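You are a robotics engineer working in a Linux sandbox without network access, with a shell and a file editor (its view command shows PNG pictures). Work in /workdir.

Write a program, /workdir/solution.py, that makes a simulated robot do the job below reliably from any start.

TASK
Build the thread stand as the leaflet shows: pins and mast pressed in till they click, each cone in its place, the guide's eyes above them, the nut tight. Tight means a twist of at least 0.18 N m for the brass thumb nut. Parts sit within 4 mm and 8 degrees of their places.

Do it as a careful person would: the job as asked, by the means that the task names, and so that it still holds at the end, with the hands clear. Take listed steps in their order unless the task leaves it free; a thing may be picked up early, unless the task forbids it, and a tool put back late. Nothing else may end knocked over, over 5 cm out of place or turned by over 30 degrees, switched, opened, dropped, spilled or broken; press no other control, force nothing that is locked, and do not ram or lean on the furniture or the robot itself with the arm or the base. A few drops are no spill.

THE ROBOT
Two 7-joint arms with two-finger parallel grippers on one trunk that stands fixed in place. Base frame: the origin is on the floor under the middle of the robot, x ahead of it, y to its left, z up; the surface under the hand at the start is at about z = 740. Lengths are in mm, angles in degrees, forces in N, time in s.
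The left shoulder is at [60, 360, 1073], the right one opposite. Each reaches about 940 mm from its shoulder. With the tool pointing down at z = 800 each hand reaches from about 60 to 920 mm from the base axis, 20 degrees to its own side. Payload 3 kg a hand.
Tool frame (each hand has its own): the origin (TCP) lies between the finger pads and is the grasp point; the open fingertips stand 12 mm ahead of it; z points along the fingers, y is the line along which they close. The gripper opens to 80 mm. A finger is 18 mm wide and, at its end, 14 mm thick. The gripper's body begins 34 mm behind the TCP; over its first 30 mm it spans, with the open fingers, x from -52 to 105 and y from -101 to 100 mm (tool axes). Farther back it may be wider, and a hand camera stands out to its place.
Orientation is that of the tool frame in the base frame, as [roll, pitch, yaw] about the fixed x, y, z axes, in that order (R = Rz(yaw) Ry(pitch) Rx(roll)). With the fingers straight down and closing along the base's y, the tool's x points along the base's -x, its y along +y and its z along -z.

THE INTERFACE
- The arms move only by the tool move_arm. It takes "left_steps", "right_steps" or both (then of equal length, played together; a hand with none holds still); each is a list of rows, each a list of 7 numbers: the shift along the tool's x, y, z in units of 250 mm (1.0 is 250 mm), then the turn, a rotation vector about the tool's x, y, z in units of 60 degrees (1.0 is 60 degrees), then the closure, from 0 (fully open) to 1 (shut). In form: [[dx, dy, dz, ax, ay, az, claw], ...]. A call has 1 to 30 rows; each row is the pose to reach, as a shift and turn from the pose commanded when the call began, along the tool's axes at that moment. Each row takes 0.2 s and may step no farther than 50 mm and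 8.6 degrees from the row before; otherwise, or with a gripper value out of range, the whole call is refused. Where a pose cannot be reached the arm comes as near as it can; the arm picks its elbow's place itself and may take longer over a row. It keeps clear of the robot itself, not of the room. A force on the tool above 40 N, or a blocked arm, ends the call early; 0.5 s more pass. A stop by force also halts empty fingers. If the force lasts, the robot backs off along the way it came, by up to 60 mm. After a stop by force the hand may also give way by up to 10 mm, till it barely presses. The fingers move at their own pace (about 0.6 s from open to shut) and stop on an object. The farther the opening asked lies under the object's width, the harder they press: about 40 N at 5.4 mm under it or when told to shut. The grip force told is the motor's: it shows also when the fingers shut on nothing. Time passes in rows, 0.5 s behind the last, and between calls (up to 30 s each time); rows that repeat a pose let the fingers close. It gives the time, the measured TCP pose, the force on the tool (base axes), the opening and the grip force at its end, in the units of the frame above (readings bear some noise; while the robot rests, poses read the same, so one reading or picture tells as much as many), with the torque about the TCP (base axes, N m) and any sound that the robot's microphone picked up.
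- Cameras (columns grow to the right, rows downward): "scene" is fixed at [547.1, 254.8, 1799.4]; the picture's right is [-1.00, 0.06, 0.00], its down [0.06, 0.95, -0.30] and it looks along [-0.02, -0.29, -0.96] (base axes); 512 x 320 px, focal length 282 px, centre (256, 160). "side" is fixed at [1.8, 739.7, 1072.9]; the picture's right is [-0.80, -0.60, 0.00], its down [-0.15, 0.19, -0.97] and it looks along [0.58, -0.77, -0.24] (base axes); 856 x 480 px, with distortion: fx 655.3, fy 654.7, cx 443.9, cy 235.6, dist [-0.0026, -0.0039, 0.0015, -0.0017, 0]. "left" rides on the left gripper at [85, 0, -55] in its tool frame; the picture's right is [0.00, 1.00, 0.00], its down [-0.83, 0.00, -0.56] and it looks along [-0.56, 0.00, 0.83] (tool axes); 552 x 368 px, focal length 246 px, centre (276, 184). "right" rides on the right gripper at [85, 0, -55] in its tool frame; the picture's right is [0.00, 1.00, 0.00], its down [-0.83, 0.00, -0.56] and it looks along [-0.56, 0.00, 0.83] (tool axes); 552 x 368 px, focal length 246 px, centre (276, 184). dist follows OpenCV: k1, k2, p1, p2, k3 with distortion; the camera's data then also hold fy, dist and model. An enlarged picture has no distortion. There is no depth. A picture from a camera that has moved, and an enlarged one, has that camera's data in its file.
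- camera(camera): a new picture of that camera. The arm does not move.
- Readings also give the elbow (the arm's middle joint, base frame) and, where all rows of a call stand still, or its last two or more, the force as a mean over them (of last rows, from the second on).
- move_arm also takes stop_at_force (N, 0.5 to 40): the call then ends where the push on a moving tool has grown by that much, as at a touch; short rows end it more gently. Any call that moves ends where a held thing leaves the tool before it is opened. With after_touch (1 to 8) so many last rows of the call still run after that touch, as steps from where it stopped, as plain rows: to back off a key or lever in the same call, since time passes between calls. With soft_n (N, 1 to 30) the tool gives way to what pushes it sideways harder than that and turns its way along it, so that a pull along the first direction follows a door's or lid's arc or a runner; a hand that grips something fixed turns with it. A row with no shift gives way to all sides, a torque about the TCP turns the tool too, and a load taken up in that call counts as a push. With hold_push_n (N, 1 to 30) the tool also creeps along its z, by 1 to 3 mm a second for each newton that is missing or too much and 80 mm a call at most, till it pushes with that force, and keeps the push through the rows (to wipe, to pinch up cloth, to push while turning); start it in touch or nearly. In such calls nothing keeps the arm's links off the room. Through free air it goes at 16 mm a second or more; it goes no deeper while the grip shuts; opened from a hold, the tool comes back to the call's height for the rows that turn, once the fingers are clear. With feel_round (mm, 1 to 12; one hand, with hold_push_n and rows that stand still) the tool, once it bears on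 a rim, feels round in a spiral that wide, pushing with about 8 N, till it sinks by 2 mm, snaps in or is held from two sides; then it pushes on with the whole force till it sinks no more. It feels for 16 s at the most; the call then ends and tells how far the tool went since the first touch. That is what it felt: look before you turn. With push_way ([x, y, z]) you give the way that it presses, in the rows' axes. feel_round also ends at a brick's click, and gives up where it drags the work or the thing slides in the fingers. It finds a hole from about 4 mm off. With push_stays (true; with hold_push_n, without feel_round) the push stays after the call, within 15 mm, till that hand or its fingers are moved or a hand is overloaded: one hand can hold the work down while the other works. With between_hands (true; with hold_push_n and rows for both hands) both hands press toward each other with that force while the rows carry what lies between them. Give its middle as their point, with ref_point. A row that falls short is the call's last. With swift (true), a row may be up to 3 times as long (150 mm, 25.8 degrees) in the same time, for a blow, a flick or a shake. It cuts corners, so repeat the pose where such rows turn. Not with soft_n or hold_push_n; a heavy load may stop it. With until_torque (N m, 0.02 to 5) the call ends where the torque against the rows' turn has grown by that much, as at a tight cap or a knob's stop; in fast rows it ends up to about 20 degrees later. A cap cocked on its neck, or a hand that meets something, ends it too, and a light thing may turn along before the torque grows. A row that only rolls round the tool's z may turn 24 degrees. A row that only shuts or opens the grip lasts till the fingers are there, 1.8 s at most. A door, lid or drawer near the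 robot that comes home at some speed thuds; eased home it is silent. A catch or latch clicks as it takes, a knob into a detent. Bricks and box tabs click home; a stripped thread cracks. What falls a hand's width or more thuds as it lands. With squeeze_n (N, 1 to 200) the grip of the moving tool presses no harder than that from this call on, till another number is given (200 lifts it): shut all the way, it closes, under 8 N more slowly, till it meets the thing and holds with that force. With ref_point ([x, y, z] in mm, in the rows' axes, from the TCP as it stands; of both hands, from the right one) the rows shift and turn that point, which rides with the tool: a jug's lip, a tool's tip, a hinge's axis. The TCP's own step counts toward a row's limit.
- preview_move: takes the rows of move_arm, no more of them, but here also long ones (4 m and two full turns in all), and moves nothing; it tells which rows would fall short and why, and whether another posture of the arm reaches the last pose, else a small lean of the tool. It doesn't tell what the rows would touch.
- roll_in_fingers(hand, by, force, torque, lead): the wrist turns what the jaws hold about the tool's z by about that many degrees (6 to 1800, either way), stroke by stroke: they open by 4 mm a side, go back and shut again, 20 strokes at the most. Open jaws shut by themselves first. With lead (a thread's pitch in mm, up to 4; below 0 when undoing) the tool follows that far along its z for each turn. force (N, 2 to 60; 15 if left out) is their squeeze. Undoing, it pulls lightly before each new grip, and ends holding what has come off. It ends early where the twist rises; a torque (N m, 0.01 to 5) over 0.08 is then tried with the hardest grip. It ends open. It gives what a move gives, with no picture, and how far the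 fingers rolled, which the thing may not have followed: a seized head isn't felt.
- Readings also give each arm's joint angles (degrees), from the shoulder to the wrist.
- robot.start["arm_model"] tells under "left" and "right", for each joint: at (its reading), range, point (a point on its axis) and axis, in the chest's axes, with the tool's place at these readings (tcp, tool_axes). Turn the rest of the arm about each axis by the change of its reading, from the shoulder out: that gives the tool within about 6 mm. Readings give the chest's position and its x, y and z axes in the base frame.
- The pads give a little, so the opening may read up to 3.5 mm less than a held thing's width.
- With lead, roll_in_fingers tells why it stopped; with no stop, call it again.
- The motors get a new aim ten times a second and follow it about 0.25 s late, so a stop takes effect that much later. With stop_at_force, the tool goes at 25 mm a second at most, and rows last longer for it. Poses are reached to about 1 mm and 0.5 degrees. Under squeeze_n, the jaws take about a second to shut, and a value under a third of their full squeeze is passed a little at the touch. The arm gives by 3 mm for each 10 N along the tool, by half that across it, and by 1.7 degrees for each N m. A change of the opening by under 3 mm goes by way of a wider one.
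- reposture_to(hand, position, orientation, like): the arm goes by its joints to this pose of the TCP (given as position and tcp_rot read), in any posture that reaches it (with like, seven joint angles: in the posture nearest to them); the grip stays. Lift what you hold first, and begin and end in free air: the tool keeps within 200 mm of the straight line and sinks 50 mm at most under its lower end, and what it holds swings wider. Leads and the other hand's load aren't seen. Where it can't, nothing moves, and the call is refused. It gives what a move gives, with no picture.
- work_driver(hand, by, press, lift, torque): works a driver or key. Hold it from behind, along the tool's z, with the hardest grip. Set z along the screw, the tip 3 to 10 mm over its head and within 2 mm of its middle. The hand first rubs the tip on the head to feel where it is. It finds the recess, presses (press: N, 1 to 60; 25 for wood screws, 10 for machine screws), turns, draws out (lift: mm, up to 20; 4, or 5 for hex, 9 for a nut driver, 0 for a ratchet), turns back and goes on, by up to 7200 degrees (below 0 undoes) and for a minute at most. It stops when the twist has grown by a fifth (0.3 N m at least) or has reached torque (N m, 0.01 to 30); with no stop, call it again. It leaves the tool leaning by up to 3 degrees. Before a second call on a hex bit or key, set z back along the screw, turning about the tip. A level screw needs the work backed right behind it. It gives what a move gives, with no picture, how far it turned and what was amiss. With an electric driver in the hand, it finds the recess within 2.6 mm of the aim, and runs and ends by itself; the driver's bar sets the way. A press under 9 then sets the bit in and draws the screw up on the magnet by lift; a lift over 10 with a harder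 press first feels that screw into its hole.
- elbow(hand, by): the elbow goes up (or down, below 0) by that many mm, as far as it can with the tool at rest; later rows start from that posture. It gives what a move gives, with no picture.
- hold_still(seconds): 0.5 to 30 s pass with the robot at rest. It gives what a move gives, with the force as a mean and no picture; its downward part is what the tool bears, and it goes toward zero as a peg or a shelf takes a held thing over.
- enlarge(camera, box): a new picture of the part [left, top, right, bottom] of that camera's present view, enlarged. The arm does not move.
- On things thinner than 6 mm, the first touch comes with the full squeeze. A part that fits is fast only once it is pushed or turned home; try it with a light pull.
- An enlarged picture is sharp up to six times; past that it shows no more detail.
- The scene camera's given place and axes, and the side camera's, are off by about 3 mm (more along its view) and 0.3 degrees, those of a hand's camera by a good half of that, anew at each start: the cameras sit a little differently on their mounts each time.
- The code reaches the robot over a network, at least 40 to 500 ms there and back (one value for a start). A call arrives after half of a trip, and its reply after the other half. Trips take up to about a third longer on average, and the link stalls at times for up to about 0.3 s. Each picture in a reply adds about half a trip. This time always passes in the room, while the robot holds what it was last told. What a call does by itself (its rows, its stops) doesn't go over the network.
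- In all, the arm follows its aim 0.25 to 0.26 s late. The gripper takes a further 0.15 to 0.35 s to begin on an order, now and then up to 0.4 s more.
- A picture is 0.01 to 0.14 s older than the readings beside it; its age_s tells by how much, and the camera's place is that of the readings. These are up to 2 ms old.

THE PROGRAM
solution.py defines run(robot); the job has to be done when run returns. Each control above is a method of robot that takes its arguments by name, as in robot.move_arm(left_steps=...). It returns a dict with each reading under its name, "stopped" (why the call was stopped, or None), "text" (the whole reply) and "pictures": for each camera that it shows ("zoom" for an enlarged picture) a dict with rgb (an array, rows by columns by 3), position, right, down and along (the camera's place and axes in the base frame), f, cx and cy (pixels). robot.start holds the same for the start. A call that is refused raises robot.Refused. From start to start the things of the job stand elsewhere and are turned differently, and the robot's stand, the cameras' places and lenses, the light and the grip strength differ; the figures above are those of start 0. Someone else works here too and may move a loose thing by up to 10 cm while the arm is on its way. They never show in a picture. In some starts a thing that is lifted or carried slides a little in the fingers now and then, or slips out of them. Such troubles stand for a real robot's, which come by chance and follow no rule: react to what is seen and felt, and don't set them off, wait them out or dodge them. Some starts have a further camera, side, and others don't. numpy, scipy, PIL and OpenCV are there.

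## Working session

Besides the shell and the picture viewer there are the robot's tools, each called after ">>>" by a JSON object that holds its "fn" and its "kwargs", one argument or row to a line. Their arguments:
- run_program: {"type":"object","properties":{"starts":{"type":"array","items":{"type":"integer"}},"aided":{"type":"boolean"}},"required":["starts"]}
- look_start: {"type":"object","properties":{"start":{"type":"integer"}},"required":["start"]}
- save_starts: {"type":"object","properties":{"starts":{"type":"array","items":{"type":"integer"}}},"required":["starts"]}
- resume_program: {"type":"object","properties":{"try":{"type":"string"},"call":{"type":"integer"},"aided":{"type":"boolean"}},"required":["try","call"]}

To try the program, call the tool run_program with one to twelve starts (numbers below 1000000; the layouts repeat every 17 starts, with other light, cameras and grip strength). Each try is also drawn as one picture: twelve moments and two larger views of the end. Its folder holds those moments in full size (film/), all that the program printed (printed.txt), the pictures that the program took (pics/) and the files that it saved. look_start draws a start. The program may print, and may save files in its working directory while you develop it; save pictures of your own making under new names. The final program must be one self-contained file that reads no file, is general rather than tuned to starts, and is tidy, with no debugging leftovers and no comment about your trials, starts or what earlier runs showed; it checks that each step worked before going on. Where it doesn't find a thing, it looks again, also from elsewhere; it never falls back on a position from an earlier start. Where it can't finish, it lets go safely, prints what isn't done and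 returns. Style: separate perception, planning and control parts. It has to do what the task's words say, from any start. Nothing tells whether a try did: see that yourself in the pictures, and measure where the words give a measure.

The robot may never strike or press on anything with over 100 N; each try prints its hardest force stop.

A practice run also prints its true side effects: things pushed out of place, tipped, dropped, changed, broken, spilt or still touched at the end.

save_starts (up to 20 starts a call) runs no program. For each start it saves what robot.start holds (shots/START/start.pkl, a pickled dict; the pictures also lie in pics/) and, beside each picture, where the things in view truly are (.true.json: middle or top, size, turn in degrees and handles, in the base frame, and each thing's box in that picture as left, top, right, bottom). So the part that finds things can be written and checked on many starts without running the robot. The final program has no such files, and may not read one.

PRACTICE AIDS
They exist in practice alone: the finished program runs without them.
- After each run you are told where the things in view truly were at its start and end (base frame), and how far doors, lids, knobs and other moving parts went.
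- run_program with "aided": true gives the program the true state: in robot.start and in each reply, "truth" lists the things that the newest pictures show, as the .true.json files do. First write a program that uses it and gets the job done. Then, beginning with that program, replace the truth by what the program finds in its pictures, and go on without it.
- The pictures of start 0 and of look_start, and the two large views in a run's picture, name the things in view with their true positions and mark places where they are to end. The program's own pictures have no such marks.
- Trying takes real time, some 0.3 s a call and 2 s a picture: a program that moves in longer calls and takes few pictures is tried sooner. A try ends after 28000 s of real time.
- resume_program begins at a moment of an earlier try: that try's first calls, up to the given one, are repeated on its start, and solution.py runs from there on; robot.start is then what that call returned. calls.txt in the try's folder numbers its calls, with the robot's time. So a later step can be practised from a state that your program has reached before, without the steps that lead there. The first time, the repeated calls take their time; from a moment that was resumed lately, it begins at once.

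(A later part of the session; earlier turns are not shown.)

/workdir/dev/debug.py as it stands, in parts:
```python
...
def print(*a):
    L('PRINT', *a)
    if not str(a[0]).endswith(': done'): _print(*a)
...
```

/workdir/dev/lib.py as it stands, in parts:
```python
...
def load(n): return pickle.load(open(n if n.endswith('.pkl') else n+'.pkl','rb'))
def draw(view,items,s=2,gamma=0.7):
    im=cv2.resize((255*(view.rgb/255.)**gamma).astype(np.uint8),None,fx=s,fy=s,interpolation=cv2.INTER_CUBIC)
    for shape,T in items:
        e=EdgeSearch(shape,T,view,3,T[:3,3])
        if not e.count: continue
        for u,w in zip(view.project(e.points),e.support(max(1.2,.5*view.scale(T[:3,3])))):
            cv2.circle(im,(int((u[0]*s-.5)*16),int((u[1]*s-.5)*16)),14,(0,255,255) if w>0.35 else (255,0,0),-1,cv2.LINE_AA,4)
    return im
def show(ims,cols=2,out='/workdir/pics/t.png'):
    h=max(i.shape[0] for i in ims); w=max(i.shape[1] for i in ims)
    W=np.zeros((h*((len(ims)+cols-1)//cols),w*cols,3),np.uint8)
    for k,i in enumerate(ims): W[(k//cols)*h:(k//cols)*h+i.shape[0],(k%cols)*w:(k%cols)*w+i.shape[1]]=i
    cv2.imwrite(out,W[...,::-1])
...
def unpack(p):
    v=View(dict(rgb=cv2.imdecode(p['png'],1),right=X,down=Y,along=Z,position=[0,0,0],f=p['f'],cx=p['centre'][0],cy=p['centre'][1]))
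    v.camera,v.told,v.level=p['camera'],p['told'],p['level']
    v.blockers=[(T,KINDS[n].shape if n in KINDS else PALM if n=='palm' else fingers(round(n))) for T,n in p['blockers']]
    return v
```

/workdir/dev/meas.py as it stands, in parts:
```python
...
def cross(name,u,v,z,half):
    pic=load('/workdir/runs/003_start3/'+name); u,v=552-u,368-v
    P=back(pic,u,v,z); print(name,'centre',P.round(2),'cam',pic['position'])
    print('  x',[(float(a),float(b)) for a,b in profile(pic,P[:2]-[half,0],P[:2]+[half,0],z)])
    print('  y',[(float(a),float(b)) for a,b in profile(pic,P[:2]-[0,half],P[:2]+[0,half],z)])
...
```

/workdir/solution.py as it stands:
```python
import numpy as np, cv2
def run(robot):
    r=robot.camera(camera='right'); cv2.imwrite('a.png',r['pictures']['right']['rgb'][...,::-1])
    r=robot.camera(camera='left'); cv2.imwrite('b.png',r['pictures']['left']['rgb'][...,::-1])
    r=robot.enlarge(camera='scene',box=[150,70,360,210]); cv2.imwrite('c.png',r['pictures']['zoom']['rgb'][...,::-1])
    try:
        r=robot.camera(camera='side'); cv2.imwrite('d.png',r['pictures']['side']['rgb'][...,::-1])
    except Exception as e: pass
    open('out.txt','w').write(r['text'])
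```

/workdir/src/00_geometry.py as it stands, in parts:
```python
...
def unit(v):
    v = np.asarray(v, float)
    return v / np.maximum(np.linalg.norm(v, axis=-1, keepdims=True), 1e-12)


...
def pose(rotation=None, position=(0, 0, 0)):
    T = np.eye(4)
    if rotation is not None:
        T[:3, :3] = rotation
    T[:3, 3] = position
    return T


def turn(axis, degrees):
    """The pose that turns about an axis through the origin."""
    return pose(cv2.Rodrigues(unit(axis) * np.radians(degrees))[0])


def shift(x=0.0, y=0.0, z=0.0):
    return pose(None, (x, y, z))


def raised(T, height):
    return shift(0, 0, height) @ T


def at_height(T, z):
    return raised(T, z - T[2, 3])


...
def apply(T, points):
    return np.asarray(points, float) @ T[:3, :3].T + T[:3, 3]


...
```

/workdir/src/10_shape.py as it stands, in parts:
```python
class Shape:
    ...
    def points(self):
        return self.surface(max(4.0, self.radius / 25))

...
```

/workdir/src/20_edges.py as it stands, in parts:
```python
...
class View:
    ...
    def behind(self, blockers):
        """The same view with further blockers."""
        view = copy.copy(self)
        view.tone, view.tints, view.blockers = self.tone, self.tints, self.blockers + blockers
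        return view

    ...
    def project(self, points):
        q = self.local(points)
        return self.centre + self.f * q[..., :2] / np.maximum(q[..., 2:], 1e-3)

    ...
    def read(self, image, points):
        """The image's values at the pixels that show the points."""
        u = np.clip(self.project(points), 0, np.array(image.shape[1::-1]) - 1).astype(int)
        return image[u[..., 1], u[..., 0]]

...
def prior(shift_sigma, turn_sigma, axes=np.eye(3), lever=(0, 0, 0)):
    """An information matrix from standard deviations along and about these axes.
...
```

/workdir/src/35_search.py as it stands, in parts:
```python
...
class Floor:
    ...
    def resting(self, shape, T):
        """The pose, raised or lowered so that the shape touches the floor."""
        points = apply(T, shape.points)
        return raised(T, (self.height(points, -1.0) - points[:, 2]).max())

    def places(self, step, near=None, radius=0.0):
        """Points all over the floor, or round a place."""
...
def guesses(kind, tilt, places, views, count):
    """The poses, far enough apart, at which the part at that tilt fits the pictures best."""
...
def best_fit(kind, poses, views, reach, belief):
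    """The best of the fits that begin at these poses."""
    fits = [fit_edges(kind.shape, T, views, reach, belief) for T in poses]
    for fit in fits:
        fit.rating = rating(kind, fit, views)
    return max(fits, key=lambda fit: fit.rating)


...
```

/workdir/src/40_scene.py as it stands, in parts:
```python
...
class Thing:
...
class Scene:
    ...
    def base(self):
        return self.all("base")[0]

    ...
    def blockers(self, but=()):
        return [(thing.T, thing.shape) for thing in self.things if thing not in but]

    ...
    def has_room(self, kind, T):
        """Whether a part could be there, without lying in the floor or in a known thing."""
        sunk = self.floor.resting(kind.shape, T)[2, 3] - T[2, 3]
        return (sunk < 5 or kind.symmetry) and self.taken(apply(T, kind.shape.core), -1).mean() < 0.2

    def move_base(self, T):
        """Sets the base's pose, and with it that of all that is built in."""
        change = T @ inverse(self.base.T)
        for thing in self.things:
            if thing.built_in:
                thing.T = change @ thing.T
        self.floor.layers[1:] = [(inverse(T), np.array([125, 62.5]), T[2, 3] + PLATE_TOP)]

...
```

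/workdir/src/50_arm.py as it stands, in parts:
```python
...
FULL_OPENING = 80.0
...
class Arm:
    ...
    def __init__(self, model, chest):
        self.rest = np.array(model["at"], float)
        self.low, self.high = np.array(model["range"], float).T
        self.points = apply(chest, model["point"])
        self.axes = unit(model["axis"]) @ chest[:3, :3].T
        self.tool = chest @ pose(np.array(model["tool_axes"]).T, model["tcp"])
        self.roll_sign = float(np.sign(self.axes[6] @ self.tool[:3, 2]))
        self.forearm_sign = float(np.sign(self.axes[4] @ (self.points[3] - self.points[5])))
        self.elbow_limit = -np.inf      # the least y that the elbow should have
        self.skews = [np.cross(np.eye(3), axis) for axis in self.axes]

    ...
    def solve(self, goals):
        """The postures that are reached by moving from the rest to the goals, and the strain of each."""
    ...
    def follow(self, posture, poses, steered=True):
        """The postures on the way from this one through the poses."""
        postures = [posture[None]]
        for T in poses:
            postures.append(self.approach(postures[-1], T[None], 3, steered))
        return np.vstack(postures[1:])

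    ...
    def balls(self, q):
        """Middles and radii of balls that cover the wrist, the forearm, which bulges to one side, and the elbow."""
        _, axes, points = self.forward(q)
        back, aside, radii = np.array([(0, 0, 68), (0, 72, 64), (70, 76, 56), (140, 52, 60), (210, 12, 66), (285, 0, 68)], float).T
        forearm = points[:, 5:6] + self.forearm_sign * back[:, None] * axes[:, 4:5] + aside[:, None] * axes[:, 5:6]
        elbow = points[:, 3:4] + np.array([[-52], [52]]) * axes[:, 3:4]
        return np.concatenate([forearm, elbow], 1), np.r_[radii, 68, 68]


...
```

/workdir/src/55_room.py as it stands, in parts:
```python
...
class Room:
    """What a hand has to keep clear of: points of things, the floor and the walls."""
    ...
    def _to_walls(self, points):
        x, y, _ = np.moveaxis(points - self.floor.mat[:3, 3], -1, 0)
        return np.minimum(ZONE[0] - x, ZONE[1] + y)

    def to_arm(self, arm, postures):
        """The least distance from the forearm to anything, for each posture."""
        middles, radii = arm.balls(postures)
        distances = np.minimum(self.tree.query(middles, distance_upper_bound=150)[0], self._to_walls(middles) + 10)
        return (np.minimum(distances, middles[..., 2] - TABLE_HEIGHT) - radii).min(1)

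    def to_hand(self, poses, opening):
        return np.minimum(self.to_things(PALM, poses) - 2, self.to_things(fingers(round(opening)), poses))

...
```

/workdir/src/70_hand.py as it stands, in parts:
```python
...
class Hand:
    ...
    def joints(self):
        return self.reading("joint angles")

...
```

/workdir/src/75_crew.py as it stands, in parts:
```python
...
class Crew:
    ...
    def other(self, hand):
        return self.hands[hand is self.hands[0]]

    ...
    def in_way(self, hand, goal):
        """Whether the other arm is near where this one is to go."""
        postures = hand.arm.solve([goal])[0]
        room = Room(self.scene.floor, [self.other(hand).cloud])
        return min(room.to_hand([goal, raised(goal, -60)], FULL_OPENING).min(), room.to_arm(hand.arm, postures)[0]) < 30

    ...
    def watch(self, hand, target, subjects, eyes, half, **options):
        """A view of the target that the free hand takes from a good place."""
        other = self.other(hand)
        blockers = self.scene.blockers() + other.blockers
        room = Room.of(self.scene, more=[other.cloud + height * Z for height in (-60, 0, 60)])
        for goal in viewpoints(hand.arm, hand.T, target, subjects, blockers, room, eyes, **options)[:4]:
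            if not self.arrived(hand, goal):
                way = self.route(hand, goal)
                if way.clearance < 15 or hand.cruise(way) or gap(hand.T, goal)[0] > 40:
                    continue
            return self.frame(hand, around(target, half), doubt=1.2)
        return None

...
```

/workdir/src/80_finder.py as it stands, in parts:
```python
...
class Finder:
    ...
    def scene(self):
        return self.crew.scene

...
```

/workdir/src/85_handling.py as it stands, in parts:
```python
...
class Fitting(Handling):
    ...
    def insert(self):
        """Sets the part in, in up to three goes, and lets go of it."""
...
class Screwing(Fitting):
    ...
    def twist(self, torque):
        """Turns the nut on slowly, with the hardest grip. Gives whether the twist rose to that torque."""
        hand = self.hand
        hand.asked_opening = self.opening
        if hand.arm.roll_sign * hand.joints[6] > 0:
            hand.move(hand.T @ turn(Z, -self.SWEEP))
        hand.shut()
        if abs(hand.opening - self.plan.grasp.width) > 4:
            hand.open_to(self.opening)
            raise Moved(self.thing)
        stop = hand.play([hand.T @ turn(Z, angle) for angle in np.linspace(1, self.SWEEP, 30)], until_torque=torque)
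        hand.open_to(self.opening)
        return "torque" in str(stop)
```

View /workdir/pics/t.png

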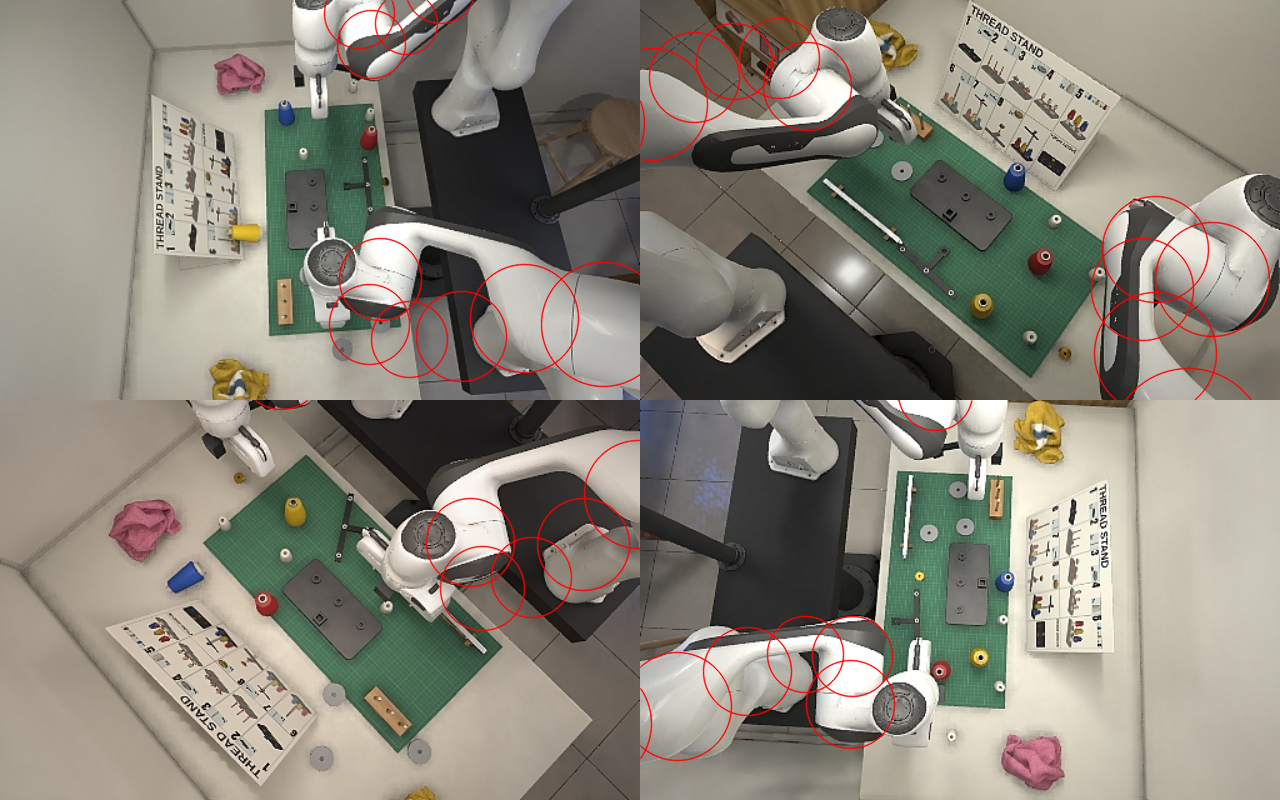

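```bash
cd /workdir && export OMP_NUM_THREADS=1 OPENBLAS_NUM_THREADS=1; cat > dev/ed.py <<'E'
def sub(f,a,b):
    f='/workdir/'+f; s=open(f).read(); assert s.count(a)==1,(f,a[:60],s.count(a)); open(f,'w').write(s.replace(a,b))
def block(f,start,end,new):
    f='/workdir/'+f; s=open(f).read(); i=s.index(start); j=s.index(end,i) if end else len(s); open(f,'w').write(s[:i]+new+s[j:])
E
python3 - <<'E'
import sys; sys.path.insert(0,'dev')
from ed import *
sub('src/50_arm.py','''        self.elbow_limit = -np.inf''','''        self.inward_sign = -float(np.sign(self.axes[5, 1] * self.points[0, 1]))
        self.elbow_limit = -np.inf''')
sub('src/50_arm.py','which bulges to one side','which bulges to its inner side')
sub('src/50_arm.py','+ aside[:, None] * axes[:, 5:6]','+ self.inward_sign * aside[:, None] * axes[:, 5:6]')
sub('src/85_handling.py','''if hand.arm.roll_sign * hand.joints[6] > 0:''','''if hand.arm.roll_sign * (hand.joints[6] - (hand.arm.low[6] + hand.arm.high[6]) / 2) > 0:''')
sub('src/75_crew.py','''        postures = hand.arm.solve([goal])[0]
        room = Room(self.scene.floor, [self.other(hand).cloud])
        return min(room.to_hand([goal, raised(goal, -60)], FULL_OPENING).min(), room.to_arm(hand.arm, postures)[0]) < 30''',
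'''        poses = [raised(goal, -depth) for depth in (0, 55, 110)]
        room = Room(self.scene.floor, [self.other(hand).cloud])
        postures = hand.arm.follow(hand.arm.solve([goal])[0][0], poses)
        return min(room.to_hand(poses, FULL_OPENING).min(), room.to_links(hand.arm, postures).min()) < 30''')
sub('src/75_crew.py','''        """Whether the other arm is near where this one is to go."""''','''        """Whether the other arm is near where this one is to go, and to go down from there."""''')
sub('src/75_crew.py','for height in (-60, 0, 60)','for height in (-100, -50, 0, 50)')
block('src/55_room.py','    def to_arm(self','    def to_hand','''    def to_links(self, arm, postures):
        """The least distance from the forearm to any thing, for each posture."""
        middles, radii = arm.balls(postures)
        return (self.tree.query(middles, distance_upper_bound=150)[0] - radii).min(1)

    def to_arm(self, arm, postures):
        """The least distance from the forearm to any thing, the table or a wall, for each posture."""
        middles, radii = arm.balls(postures)
        bounds = np.minimum(self._to_walls(middles) + 10, middles[..., 2] - TABLE_HEIGHT) - radii
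        return np.minimum(self.to_links(arm, postures), bounds.min(1))

''')
E
cat > /tmp/a.py <<'E'
import sys; sys.path.insert(0,'/workdir/dev')
from lib import *
d=load('/workdir/runs/027_start37/stock007'); V=[unpack(p) for p in d['views']]
sc=Scene(d['mat']); sc.things=[Thing(KINDS[n],T) for n,T in d['known']]; sc.base.built_in=True; sc.move_base(sc.base.T)
kind=KINDS['pin']
a,b=V[1].at_height([[235,309],[327,292]],753); print(a,b)
z=unit(a-b); T=pose(np.c_[np.cross(np.cross(Z,z),z),np.cross(Z,z),z],b)
Vb=[v.behind(sc.blockers()) for v in V]
for A in (T,T@shift(0,0,100)@turn(Y,180)):
    f=best_fit(kind,[A],Vb,5,prior(5,10)); print(f.rating,f.score,f.seen,apply(f.T,PIN.middle),sc.floor.resting(PIN,f.T)[2,3]-f.T[2,3],sc.has_room(kind,f.T))
f=best_fit(kind,[T],Vb,5,prior(5,10))
core=apply(f.T,PIN.core); print(PIN.core)
for v in V: print({k:round(v.has(k,core).mean(),2) for k in ('pale','dark','green','wood')})
pl=sc.floor.places(4.,*d['args']); t0=time.time()
G=guesses(kind,90,pl,Vb,12); print(time.time()-t0)
for g in G: print(apply(g,PIN.middle),g[:3,2])
show([draw(v,[(PIN,f.T)],3)[max(0,int(v.project(core[0])[1]*3-180)):,max(0,int(v.project(core[0])[0]*3-200)):][:360,:400] for v in Vb],3)
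E
python3 /tmp/a.py; cat src/10_shape.py
```

```text
[634.36 163.95 753.  ] [615.77 257.78 753.  ]
0.5400337551803017 0.5400337551803017 0.8621399176954733 [622.23 209.07 753.94] 13.105904851054788 0
0.546416660760803 0.546416660760803 0.8650306748466258 [622.12 209.42 754.15] 13.307168025665078 0
[[-0.96  0.62 52.78]
 [-0.95 -0.66 54.14]
 [ 0.74  1.84 54.36]
 [-1.47  0.69 55.41]
 [-0.91  0.61 56.34]
 [ 1.75 -0.49 58.84]
 [ 0.65 -1.3  39.16]
 [ 1.5   1.17 61.13]
 [ 0.87 -0.69 61.42]
 [ 1.21 -1.1  32.99]
 [ 0.56 -1.61 67.2 ]
 [-1.    1.1  67.58]
 [-0.99  0.57 32.19]
 [ 1.53  0.2  31.02]
 [ 1.2  -1.46 71.09]
 [-0.59  1.88 71.11]
 [ 0.14 -0.3  28.68]
 [-0.7  -1.65 27.71]
 [ 1.34  0.68 73.29]
 [ 0.43 -1.93 24.17]
 [-0.02  0.23 78.58]
 [-0.27  0.06 78.97]
 [ 1.36 -1.38 17.54]
 [ 1.47  0.55 82.6 ]
 [ 0.93 -0.03 16.35]
 [-0.17 -1.93 15.61]
 [ 1.31 -0.89 13.51]
 [-0.53  0.69 12.27]
 [ 0.14 -0.59  4.06]
 [-1.39 -0.62  2.83]]
{'pale': np.float64(0.53), 'dark': np.float64(0.53), 'green': np.float64(0.0), 'wood': np.float64(0.0)}
{'pale': np.float64(0.4), 'dark': np.float64(0.5), 'green': np.float64(0.0), 'wood': np.float64(0.0)}
{'pale': np.float64(0.47), 'dark': np.float64(0.5), 'green': np.float64(0.0), 'wood': np.float64(0.0)}
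8.343422412872314
[382.07 341.94 752.52] [0.03 1.   0.  ]
[632.84 363.51 752.52] [ 0.03 -1.    0.  ]
[746.07 233.96 743.46] [0.03 1.   0.  ]
[382.07 265.94 752.52] [0.03 1.   0.  ]
[380.84 327.5  752.52] [ 0.03 -1.    0.  ]
[634.07 361.95 752.52] [0.03 1.   0.  ]
[382.07 301.94 752.52] [0.03 1.   0.  ]
[382.07 281.94 752.52] [0.03 1.   0.  ]
[382.07 321.94 752.52] [0.03 1.   0.  ]
[380.84 307.5  752.52] [ 0.03 -1.    0.  ]
[746.07 245.96 743.46] [0.03 1.   0.  ]
[382.07 253.94 752.52] [0.03 1.   0.  ]


class Shape:
    """A rigid thing: solids for hiding and for clearance, and the edges that pictures show."""

    def __init__(self, solids, lines=(), mantles=(), step=3.0):
        self.solids, self.mantles, self.step = list(solids), list(mantles), step
        self.lines = joined(lines) if len(lines) else (np.zeros((0, 3)), np.zeros((0, 3)))
        rough = self.surface(8.0)
        self.middle = (rough.min(0) + rough.max(0)) / 2
        self.radius = float(np.linalg.norm(rough - self.middle, axis=1).max())

    @cached_property
    def points(self):
        return self.surface(max(4.0, self.radius / 25))

    @cached_property
    def corners(self):
        """Few points, which include the outermost."""
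        return np.vstack([s.surface(1e3 if isinstance(s, Box) else 12.0) for s in self.solids])

    @cached_property
    def core(self):
        """A few points that lie well inside, the innermost first."""
        points = np.random.default_rng(0).uniform(self.points.min(0), self.points.max(0), (2000, 3))
        points = points[self.distance(points) < -2][:30]
        return points[np.argsort(np.linalg.norm(points - self.middle, axis=1))]

    def surface(self, step):
        points = np.vstack([s.surface(step) for s in self.solids])
        return points[self.distance(points) > -0.5]

    def distance(self, points):
        return np.min([s.distance(points) for s in self.solids], 0)

    def hides(self, points, eye, skin=0.3):
        return np.any([s.blocks(points, eye - points, skin) for s in self.solids], 0)

    def edges(self, eye):
        """Points and directions of the edges that are seen from the eye."""
        points, ways = joined([self.lines] + [m.outline(eye, self.step) for m in self.mantles])
        seen = ~self.hides(points, eye)
        return points[seen], ways[seen]
```

View /workdir/pics/t.png

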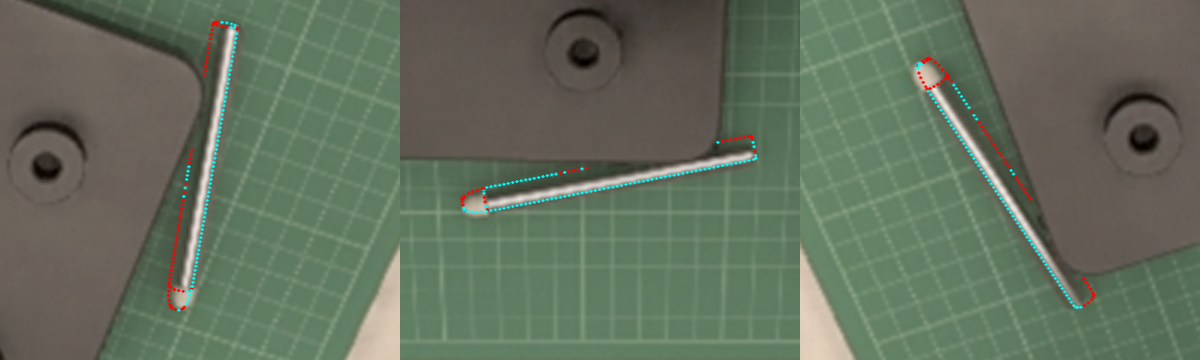

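```bash
cd /workdir && wc -l src/* && cat build.sh
```

```text
   229 src/00_geometry.py
    43 src/10_shape.py
   116 src/15_parts.py
   239 src/20_edges.py
    74 src/30_mat.py
   157 src/35_search.py
   121 src/40_scene.py
    87 src/45_closeups.py
   129 src/50_arm.py
   197 src/55_room.py
   223 src/60_grasps.py
   164 src/70_hand.py
   119 src/75_crew.py
    85 src/80_finder.py
   320 src/85_handling.py
   130 src/90_job.py
  2433 total
#!/bin/bash
# usage: build.sh [extra files appended]  -> solution.py
cd /workdir
cat src/*.py "$@" > solution.py
python3 -c "import ast;ast.parse(open('solution.py').read())" && wc -l solution.py
```

```bash
cd /workdir && cat src/00_geometry.py src/10_shape.py src/15_parts.py
```

```text
"""Builds the thread stand of the leaflet with two arms and their hand cameras.

Parts of the program: geometry and part models, perception, planning, control, the job.
Lengths are in mm, angles in degrees, forces in N. A pose is a 4 x 4 matrix.
"""
import contextlib
import copy
import itertools
from dataclasses import dataclass, field
from functools import cached_property, lru_cache

import cv2
import numpy as np
from scipy import ndimage
from scipy.spatial import cKDTree
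from scipy.spatial.transform import Rotation

# ======================================================================================
# Geometry
# ======================================================================================

X, Y, Z = np.eye(3)


def unit(v):
    v = np.asarray(v, float)
    return v / np.maximum(np.linalg.norm(v, axis=-1, keepdims=True), 1e-12)


def norm(v):
    return float(np.linalg.norm(v))


def pose(rotation=None, position=(0, 0, 0)):
    T = np.eye(4)
    if rotation is not None:
        T[:3, :3] = rotation
    T[:3, 3] = position
    return T


def turn(axis, degrees):
    """The pose that turns about an axis through the origin."""
    return pose(cv2.Rodrigues(unit(axis) * np.radians(degrees))[0])


def shift(x=0.0, y=0.0, z=0.0):
    return pose(None, (x, y, z))


def raised(T, height):
    return shift(0, 0, height) @ T


def at_height(T, z):
    return raised(T, z - T[2, 3])


def inverse(T):
    return pose(T[:3, :3].T, -T[:3, :3].T @ T[:3, 3])


def apply(T, points):
    return np.asarray(points, float) @ T[:3, :3].T + T[:3, 3]


def around(point, reach):
    """Points on all sides of a point."""
    return point + reach * np.vstack([np.eye(3), -np.eye(3)])


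def turn_vector(R):
    return Rotation.from_matrix(R[:3, :3]).as_rotvec(degrees=True)


def angle_between(a, b):
    return float(np.degrees(np.arccos(np.clip(unit(a) @ unit(b), -1, 1))))


def heading(v):
    return float(np.degrees(np.arctan2(v[1], v[0])))


def wrap(degrees, period=360.0):
    return (degrees + period / 2) % period - period / 2


def nudged(T, step, pivot):
    """T shifted by step[:3] and turned about the pivot by step[3:] (radians)."""
    R = cv2.Rodrigues(np.asarray(step[3:], float))[0]
    return pose(R @ T[:3, :3], R @ (T[:3, 3] - pivot) + pivot + step[:3])


def swing(a, b):
    """The smallest turn that takes direction a to direction b."""
    axis = np.cross(a, b)
    if norm(axis) < 1e-9:
        axis = np.cross(a, X if abs(a[0]) < 0.9 else Y)
    return turn(axis, angle_between(a, b))


def aligned(T, axis):
    """The pose, turned about its origin so that its z lies along the axis."""
    return pose((swing(T[:3, 2], axis) @ T)[:3, :3], T[:3, 3])


def between(A, B, share):
    """The pose that share of the way from A to B."""
    step = np.radians(turn_vector(A[:3, :3].T @ B[:3, :3])) * share
    return pose(A[:3, :3] @ cv2.Rodrigues(step)[0], A[:3, 3] + share * (B[:3, 3] - A[:3, 3]))


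def gap(A, B):
    """Distance and angle between two poses."""
    return norm(A[:3, 3] - B[:3, 3]), norm(turn_vector(A[:3, :3].T @ B[:3, :3]))


def _span(p, d, low, high):
    """The range of t in which p + t d lies between low and high."""
    d = np.where(np.abs(d) < 1e-9, 1e-9, d)
    a, b = (low - p) / d, (high - p) / d
    return np.minimum(a, b), np.maximum(a, b)


class Box:
    def __init__(self, xs, ys, zs):
        self.low, self.high = np.array([xs, ys, zs], float).T

    def distance(self, p):
        d = np.maximum(self.low - p, p - self.high)
        return np.linalg.norm(np.maximum(d, 0), axis=-1) + np.minimum(d.max(-1), 0)

    def blocks(self, p, d, skin):
        """Whether the lines from p to p + d pass through the box, deeper than skin."""
        a, b = _span(p, d, self.low + skin, self.high - skin)
        return np.maximum(a.max(-1), 0) < np.minimum(b.min(-1), 1)

    def surface(self, step):
        axes = [np.linspace(a, b, int(np.ceil((b - a) / step)) + 1) for a, b in zip(self.low, self.high)]
        p = np.stack(np.meshgrid(*axes), -1).reshape(-1, 3)
        return p[self.distance(p) > -1e-6]


class Frustum:
    """A solid round the z axis (or a parallel to it), of radius r0 at z0 and r1 at z1."""

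    def __init__(self, z0, z1, r0, r1=None, centre=(0, 0)):
        self.z0, self.z1, self.r0 = z0, z1, r0
        self.r1 = r0 if r1 is None else r1
        self.slope = (self.r1 - r0) / (z1 - z0)
        self.centre = np.array(centre, float)

    def radius(self, z):
        return self.r0 + self.slope * (np.clip(z, self.z0, self.z1) - self.z0)

    def distance(self, p):
        z = p[..., 2]
        out = np.hypot(p[..., 0] - self.centre[0], p[..., 1] - self.centre[1]) - self.radius(z)
        up = np.maximum(self.z0 - z, z - self.z1)
        return np.hypot(np.maximum(out, 0), np.maximum(up, 0)) + np.minimum(np.maximum(out, up), 0)

    def blocks(self, p, d, skin):
        t0, t1 = _span(p[..., 2], d[..., 2], self.z0 + skin, self.z1 - skin)
        t0, t1 = np.maximum(t0, 0), np.minimum(t1, 1)
        q, e = p[..., :2] - self.centre, d[..., :2]
        r, dr = self.r0 - skin + self.slope * (p[..., 2] - self.z0), self.slope * d[..., 2]
        a, b, c = (e * e).sum(-1) - dr * dr, (q * e).sum(-1) - r * dr, (q * q).sum(-1) - r * r
        nearest = np.clip(-b / np.where(np.abs(a) < 1e-9, 1e-9, a), t0, np.maximum(t0, t1))
        return (t0 < t1) & (np.min([(a * t + 2 * b) * t + c for t in (t0, t1, nearest)], 0) < 0)

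    def surface(self, step):
        levels = [(z, self.radius(z)) for z in np.linspace(self.z0, self.z1, int(np.ceil((self.z1 - self.z0) / step)) + 1)]
        levels += [(z, r) for z, rim in (levels[0], levels[-1]) for r in np.arange(0, rim - step / 2, step)]
        return np.vstack([ring(z, r, self.centre, max(6, int(2 * np.pi * r / step)))[0] for z, r in levels])

    def outline(self, eye, step):
        """Points and directions of the two lines at which the mantle turns away from the eye."""
        e = eye[:2] - self.centre
        reach = (self.r0 + self.slope * (eye[2] - self.z0)) / max(norm(e), 1e-6)
        if abs(reach) >= 0.995:
            return np.zeros((0, 3)), np.zeros((0, 3))
        lines = []
        for side in (-1, 1):
            a = np.arctan2(e[1], e[0]) + side * np.arccos(reach)
            way = np.array([np.cos(a), np.sin(a)])
            lines.append(segment([*(self.centre + self.r0 * way), self.z0], [*(self.centre + self.r1 * way), self.z1], step))
        return joined(lines)


class Leaning:
    """Another solid, at a pose."""

    def __init__(self, solid, T):
        self.solid, self.T, self.back = solid, T, inverse(T)

    def distance(self, p):
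        return self.solid.distance(apply(self.back, p))

    def blocks(self, p, d, skin):
        return self.solid.blocks(apply(self.back, p), d @ self.T[:3, :3], skin)

    def surface(self, step):
        return apply(self.T, self.solid.surface(step))


def ring(z, r, centre=(0, 0), count=36):
    """Points and directions of a level circle."""
    a = (np.arange(count) + 0.5) * 2 * np.pi / count
    c, s = np.cos(a), np.sin(a)
    return np.c_[centre[0] + r * c, centre[1] + r * s, np.full(count, float(z))], np.c_[-s, c, 0 * a]


def segment(a, b, step):
    a, b = np.array(a, float), np.array(b, float)
    count = max(2, int(round(norm(b - a) / step)))
    share = (np.arange(count)[:, None] + 0.5) / count
    return a + share * (b - a), np.tile(unit(b - a), (count, 1))


def rectangle(xs, ys, z, step, corner=0.0):
    """Points and directions of a level rectangle, without its corners."""
    (x0, x1), (y0, y1), c = xs, ys, corner
    return joined([segment((x0 + c, y, z), (x1 - c, y, z), step) for y in ys]
                  + [segment((x, y0 + c, z), (x, y1 - c, z), step) for x in xs])


def joined(lines):
    return np.vstack([p for p, _ in lines]), np.vstack([t for _, t in lines])



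class Shape:
    """A rigid thing: solids for hiding and for clearance, and the edges that pictures show."""

    def __init__(self, solids, lines=(), mantles=(), step=3.0):
        self.solids, self.mantles, self.step = list(solids), list(mantles), step
        self.lines = joined(lines) if len(lines) else (np.zeros((0, 3)), np.zeros((0, 3)))
        rough = self.surface(8.0)
        self.middle = (rough.min(0) + rough.max(0)) / 2
        self.radius = float(np.linalg.norm(rough - self.middle, axis=1).max())

    @cached_property
    def points(self):
        return self.surface(max(4.0, self.radius / 25))

    @cached_property
    def corners(self):
        """Few points, which include the outermost."""
        return np.vstack([s.surface(1e3 if isinstance(s, Box) else 12.0) for s in self.solids])

    @cached_property
    def core(self):
        """A few points that lie well inside, the innermost first."""
        points = np.random.default_rng(0).uniform(self.points.min(0), self.points.max(0), (2000, 3))
        points = points[self.distance(points) < -2][:30]
        return points[np.argsort(np.linalg.norm(points - self.middle, axis=1))]

    def surface(self, step):
        points = np.vstack([s.surface(step) for s in self.solids])
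        return points[self.distance(points) > -0.5]

    def distance(self, points):
        return np.min([s.distance(points) for s in self.solids], 0)

    def hides(self, points, eye, skin=0.3):
        return np.any([s.blocks(points, eye - points, skin) for s in self.solids], 0)

    def edges(self, eye):
        """Points and directions of the edges that are seen from the eye."""
        points, ways = joined([self.lines] + [m.outline(eye, self.step) for m in self.mantles])
        seen = ~self.hides(points, eye)
        return points[seen], ways[seen]


# ======================================================================================
# The parts. Each has its origin in the middle of its underside and z up, as when built in.
# ======================================================================================


def turned(profile, rings, step=3.0):
    """A round shape from (z, radius) corners; rings are the (z, radius) of its circular edges."""
    solids = [Frustum(z0, z1, r0, r1) for (z0, r0), (z1, r1) in zip(profile, profile[1:]) if z1 > z0]
    lines = [ring(z, r, count=max(12, int(2 * np.pi * r / step))) for z, r in rings]
    return Shape(solids, lines, [s for s in solids if s.z1 - s.z0 > 1.5 * step], step)


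def box_edges(box, step, upright_step):
    (x0, y0, z0), (x1, y1, z1) = box.low, box.high
    return [rectangle((x0, x1), (y0, y1), z, step) for z in (z0, z1)] + [
        segment((x, y, z0), (x, y, z1), upright_step) for x in (x0, x1) for y in (y0, y1)]


def square(half, z, step, y=0.0):
    return rectangle((-half, half), (y - half, y + half), z, step)


MAT_SIZE, MAT_THICKNESS, MAT_GRID = np.array([370.0, 720.0]), 9.0, 10.0
MAT = Shape([Box((-185, 185), (-360, 360), (-MAT_THICKNESS, 0))], [rectangle((-185, 185), (-360, 360), 0, 12)])

BOSSES = [(-80, -22), (0, -22), (80, -22)]      # left to right, with the mast behind
SOCKET, PLATE_TOP = (0, 42), 18.0
BASE = Shape(
    [Box((-125, 125), (-48.5, 48.5), (0, 18)), Box((-111, 111), (-62.5, 62.5), (0, 18)), Box((-13, 13), (29, 55), (18, 42.5))]
    + [Frustum(0, 18, 14, centre=(x, y)) for x in (-111, 111) for y in (-48.5, 48.5)]
    + [Frustum(18, 29, 12, centre=c) for c in BOSSES],
    [rectangle((-125, 125), (-62.5, 62.5), z, 8, corner=14) for z in (0, 17.5)]
    + [ring(z, r, c, n) for c in BOSSES for z, r, n in ((30, 11.8, 24), (30, 5.1, 16), (29, 4.1, 12))]
    + [square(half, z, 3, 42) for half, z in ((12.8, 44), (7.7, 44), (6.2, 42.5))])

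PIN = turned([(0, 4), (92, 4), (97, 3.5), (100, 2.3)], [(0, 3.8), (92, 4), (100, 2.2)], 1.5)
DISC = turned([(0, 28), (8, 28)], [(0, 28), (8, 27.8), (8, 4.8), (0, 4.8)], 4.0)
INSERT = turned([(0, 15.3), (36, 12.4), (38, 10.5)], [(0.3, 15.2), (38, 10.7), (38, 4.6), (0, 4.6)])
CONE = turned([(0, 21.5), (10, 21.2), (10, 24), (13, 28), (89, 19.8), (92, 16), (92, 10.5), (102, 9.6)],
              [(0, 21.5), (0, 18.5), (12.5, 27.8), (89.5, 19.5), (102, 9.6), (102, 6.7)], 4.0)
NUT = turned([(0, 6.5), (5, 6.5), (5, 14), (14, 14)], [(0, 6.5), (0, 3.1), (5, 13.8), (14, 13.6), (14, 3.1)], 2.5)

_STUD = Frustum(270, 281, 2.9)
MAST = Shape([Box((-6, 6), (-6, 6), (1.5, 260)), Box((-4, 4), (-4, 4), (260, 269)), _STUD],
             box_edges(Box((-6, 6), (-6, 6), (1.5, 260)), 2, 12) + box_edges(Box((-4, 4), (-4, 4), (260, 269)), 2, 2)
             + [ring(282, 2.2, count=12)], [_STUD], 1.5)

EYES = [(x, -64) for x in (-80, 0, 80)]
GUIDE = Shape(
    [Box((-11, 11), (-11, 11), (0, 10)), Box((-7, 7), (-56, -11), (0, 10)), Box((-95, 95), (-72, -56), (0, 10))],
    [line for z in (0, 10) for line in (
        rectangle((-95, 95), (-72, -56), z, 6), square(11, z, 3), square(4.6, z, 2),
        segment((-7, -56, z), (-7, -11, z), 5), segment((7, -56, z), (7, -11, z), 5),
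        *(ring(z, r, c, 12) for c in EYES for r in (5.8, 3.5)))])

_BLOCK = Box((-20, 20), (-60, 60), (0, 30))
BLOCK = Shape([_BLOCK], box_edges(_BLOCK, 5, 5))
BLOCK_HOLES = [(0, y, 5) for y in (-40, 0, 40)]
CRADLE_HEIGHT = 14.0


# The leaflet is a board that stands on its lower edge, along x, and leans back toward y.
_LEAN = raised(turn(X, -29), 4)


def on_leaflet(*spots):
    return apply(_LEAN, [(x, 0, up) for x, up in spots])


LEAFLET = Shape([Leaning(Box((-210, 210), (0, 8), (-2, 305)), _LEAN)], [segment(*on_leaflet(a, b), 5) for a, b in (
    [((-210, -2), (210, -2)), ((125, 46), (196, 46)), ((125, 82), (196, 82))]
    + [((x, 7), (x, 140)) for x in (-121, -40, 41, 121)] + [((x, 46), (x, 82)) for x in (125, 196)])])
LEAFLET_INK = on_leaflet((-194, 124), (-112, 128), (-33, 124), (-185, 22), (-163, 19), (-140, 17), (-105, 22), (-82, 19), (-58, 17),
                         (-30, 30), (-5, 26), (20, 20), (50, 40), (75, 34), (105, 31), (58, 58), (97, 50),
                         (131, 75), (147, 75), (175, 75), (190, 75), (150, 53), (172, 53))
LEAFLET_PAPER = on_leaflet((-185, 80), (-140, 80), (-100, 72), (-55, 70), (-20, 55), (20, 60), (20, 90), (-20, 95), (55, 90), (112, 78),
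                           (60, 18), (100, 14), (135, 32), (160, 32), (185, 32), (135, 96), (160, 96), (185, 96))

CAMERA = pose(np.array([[0, 1, 0], [-0.8267, 0, -0.5626], [-0.5626, 0, 0.8267]]).T, (85, 0, -55))
FINGERTIP = 12.5
PALM = Shape([Box((-18, 18), (-101, 101), (-46, -34)), Box((-28, 28), (-101, 101), (-105, -46)), Box((-52, -28), (-24, 24), (-81, -45)),
              Box((81, 105), (-14, 14), (-80, -52)), Box((28, 84), (-14, 14), (-96, -70)), Frustum(-260, -105, 50)])


@lru_cache(maxsize=None)
def fingers(opening):
    half = opening / 2
    return Shape([Box((-x, x), sorted((side * (half + y0), side * (half + y1))), zs)
                  for side in (-1, 1) for x, y0, y1, zs in ((9, 0, 15, (-5, FINGERTIP)), (10.5, 7, 26, (-34, -5)))])


@dataclass(frozen=True, eq=False)
class Kind:
    name: str
    shape: Shape
    tint: str
    tilts: tuple        # how far it may lean when loose, the likeliest first
    symmetry: float     # the turn round its z after which it looks the same; 0 if it is round
    rests: tuple = ()   # the tilts at which it may be left on the mat, the handiest first
    grain: int = 1      # how coarsely it may be searched for
    shiny: bool = False


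KINDS = {kind.name: kind for kind in (
    Kind("base", BASE, "dark", (0,), 360, grain=3),
    Kind("block", BLOCK, "wood", (0,), 180),
    Kind("pin", PIN, "any", (90,), 0, (90,)),
    Kind("disc", DISC, "pale", (0, 18), 0, (0,)),
    Kind("insert", INSERT, "pale", (0, 95, 22, 180), 0, (0, 95)),
    *(Kind(f"{colour} cone", CONE, colour, (0, 96, 52, 20, 74), 0, (0, 96)) for colour in ("red", "yellow", "blue")),
    Kind("mast", MAST, "pale", (90,), 90, (90,), grain=2, shiny=True),
    Kind("guide", GUIDE, "dark", (0,), 360, (0,), grain=2),
    Kind("nut", NUT, "yellow", (0, 45, 180, 20, 90), 0, (0, 90)),
    Kind("leaflet", LEAFLET, "any", (0,), 360))}
```

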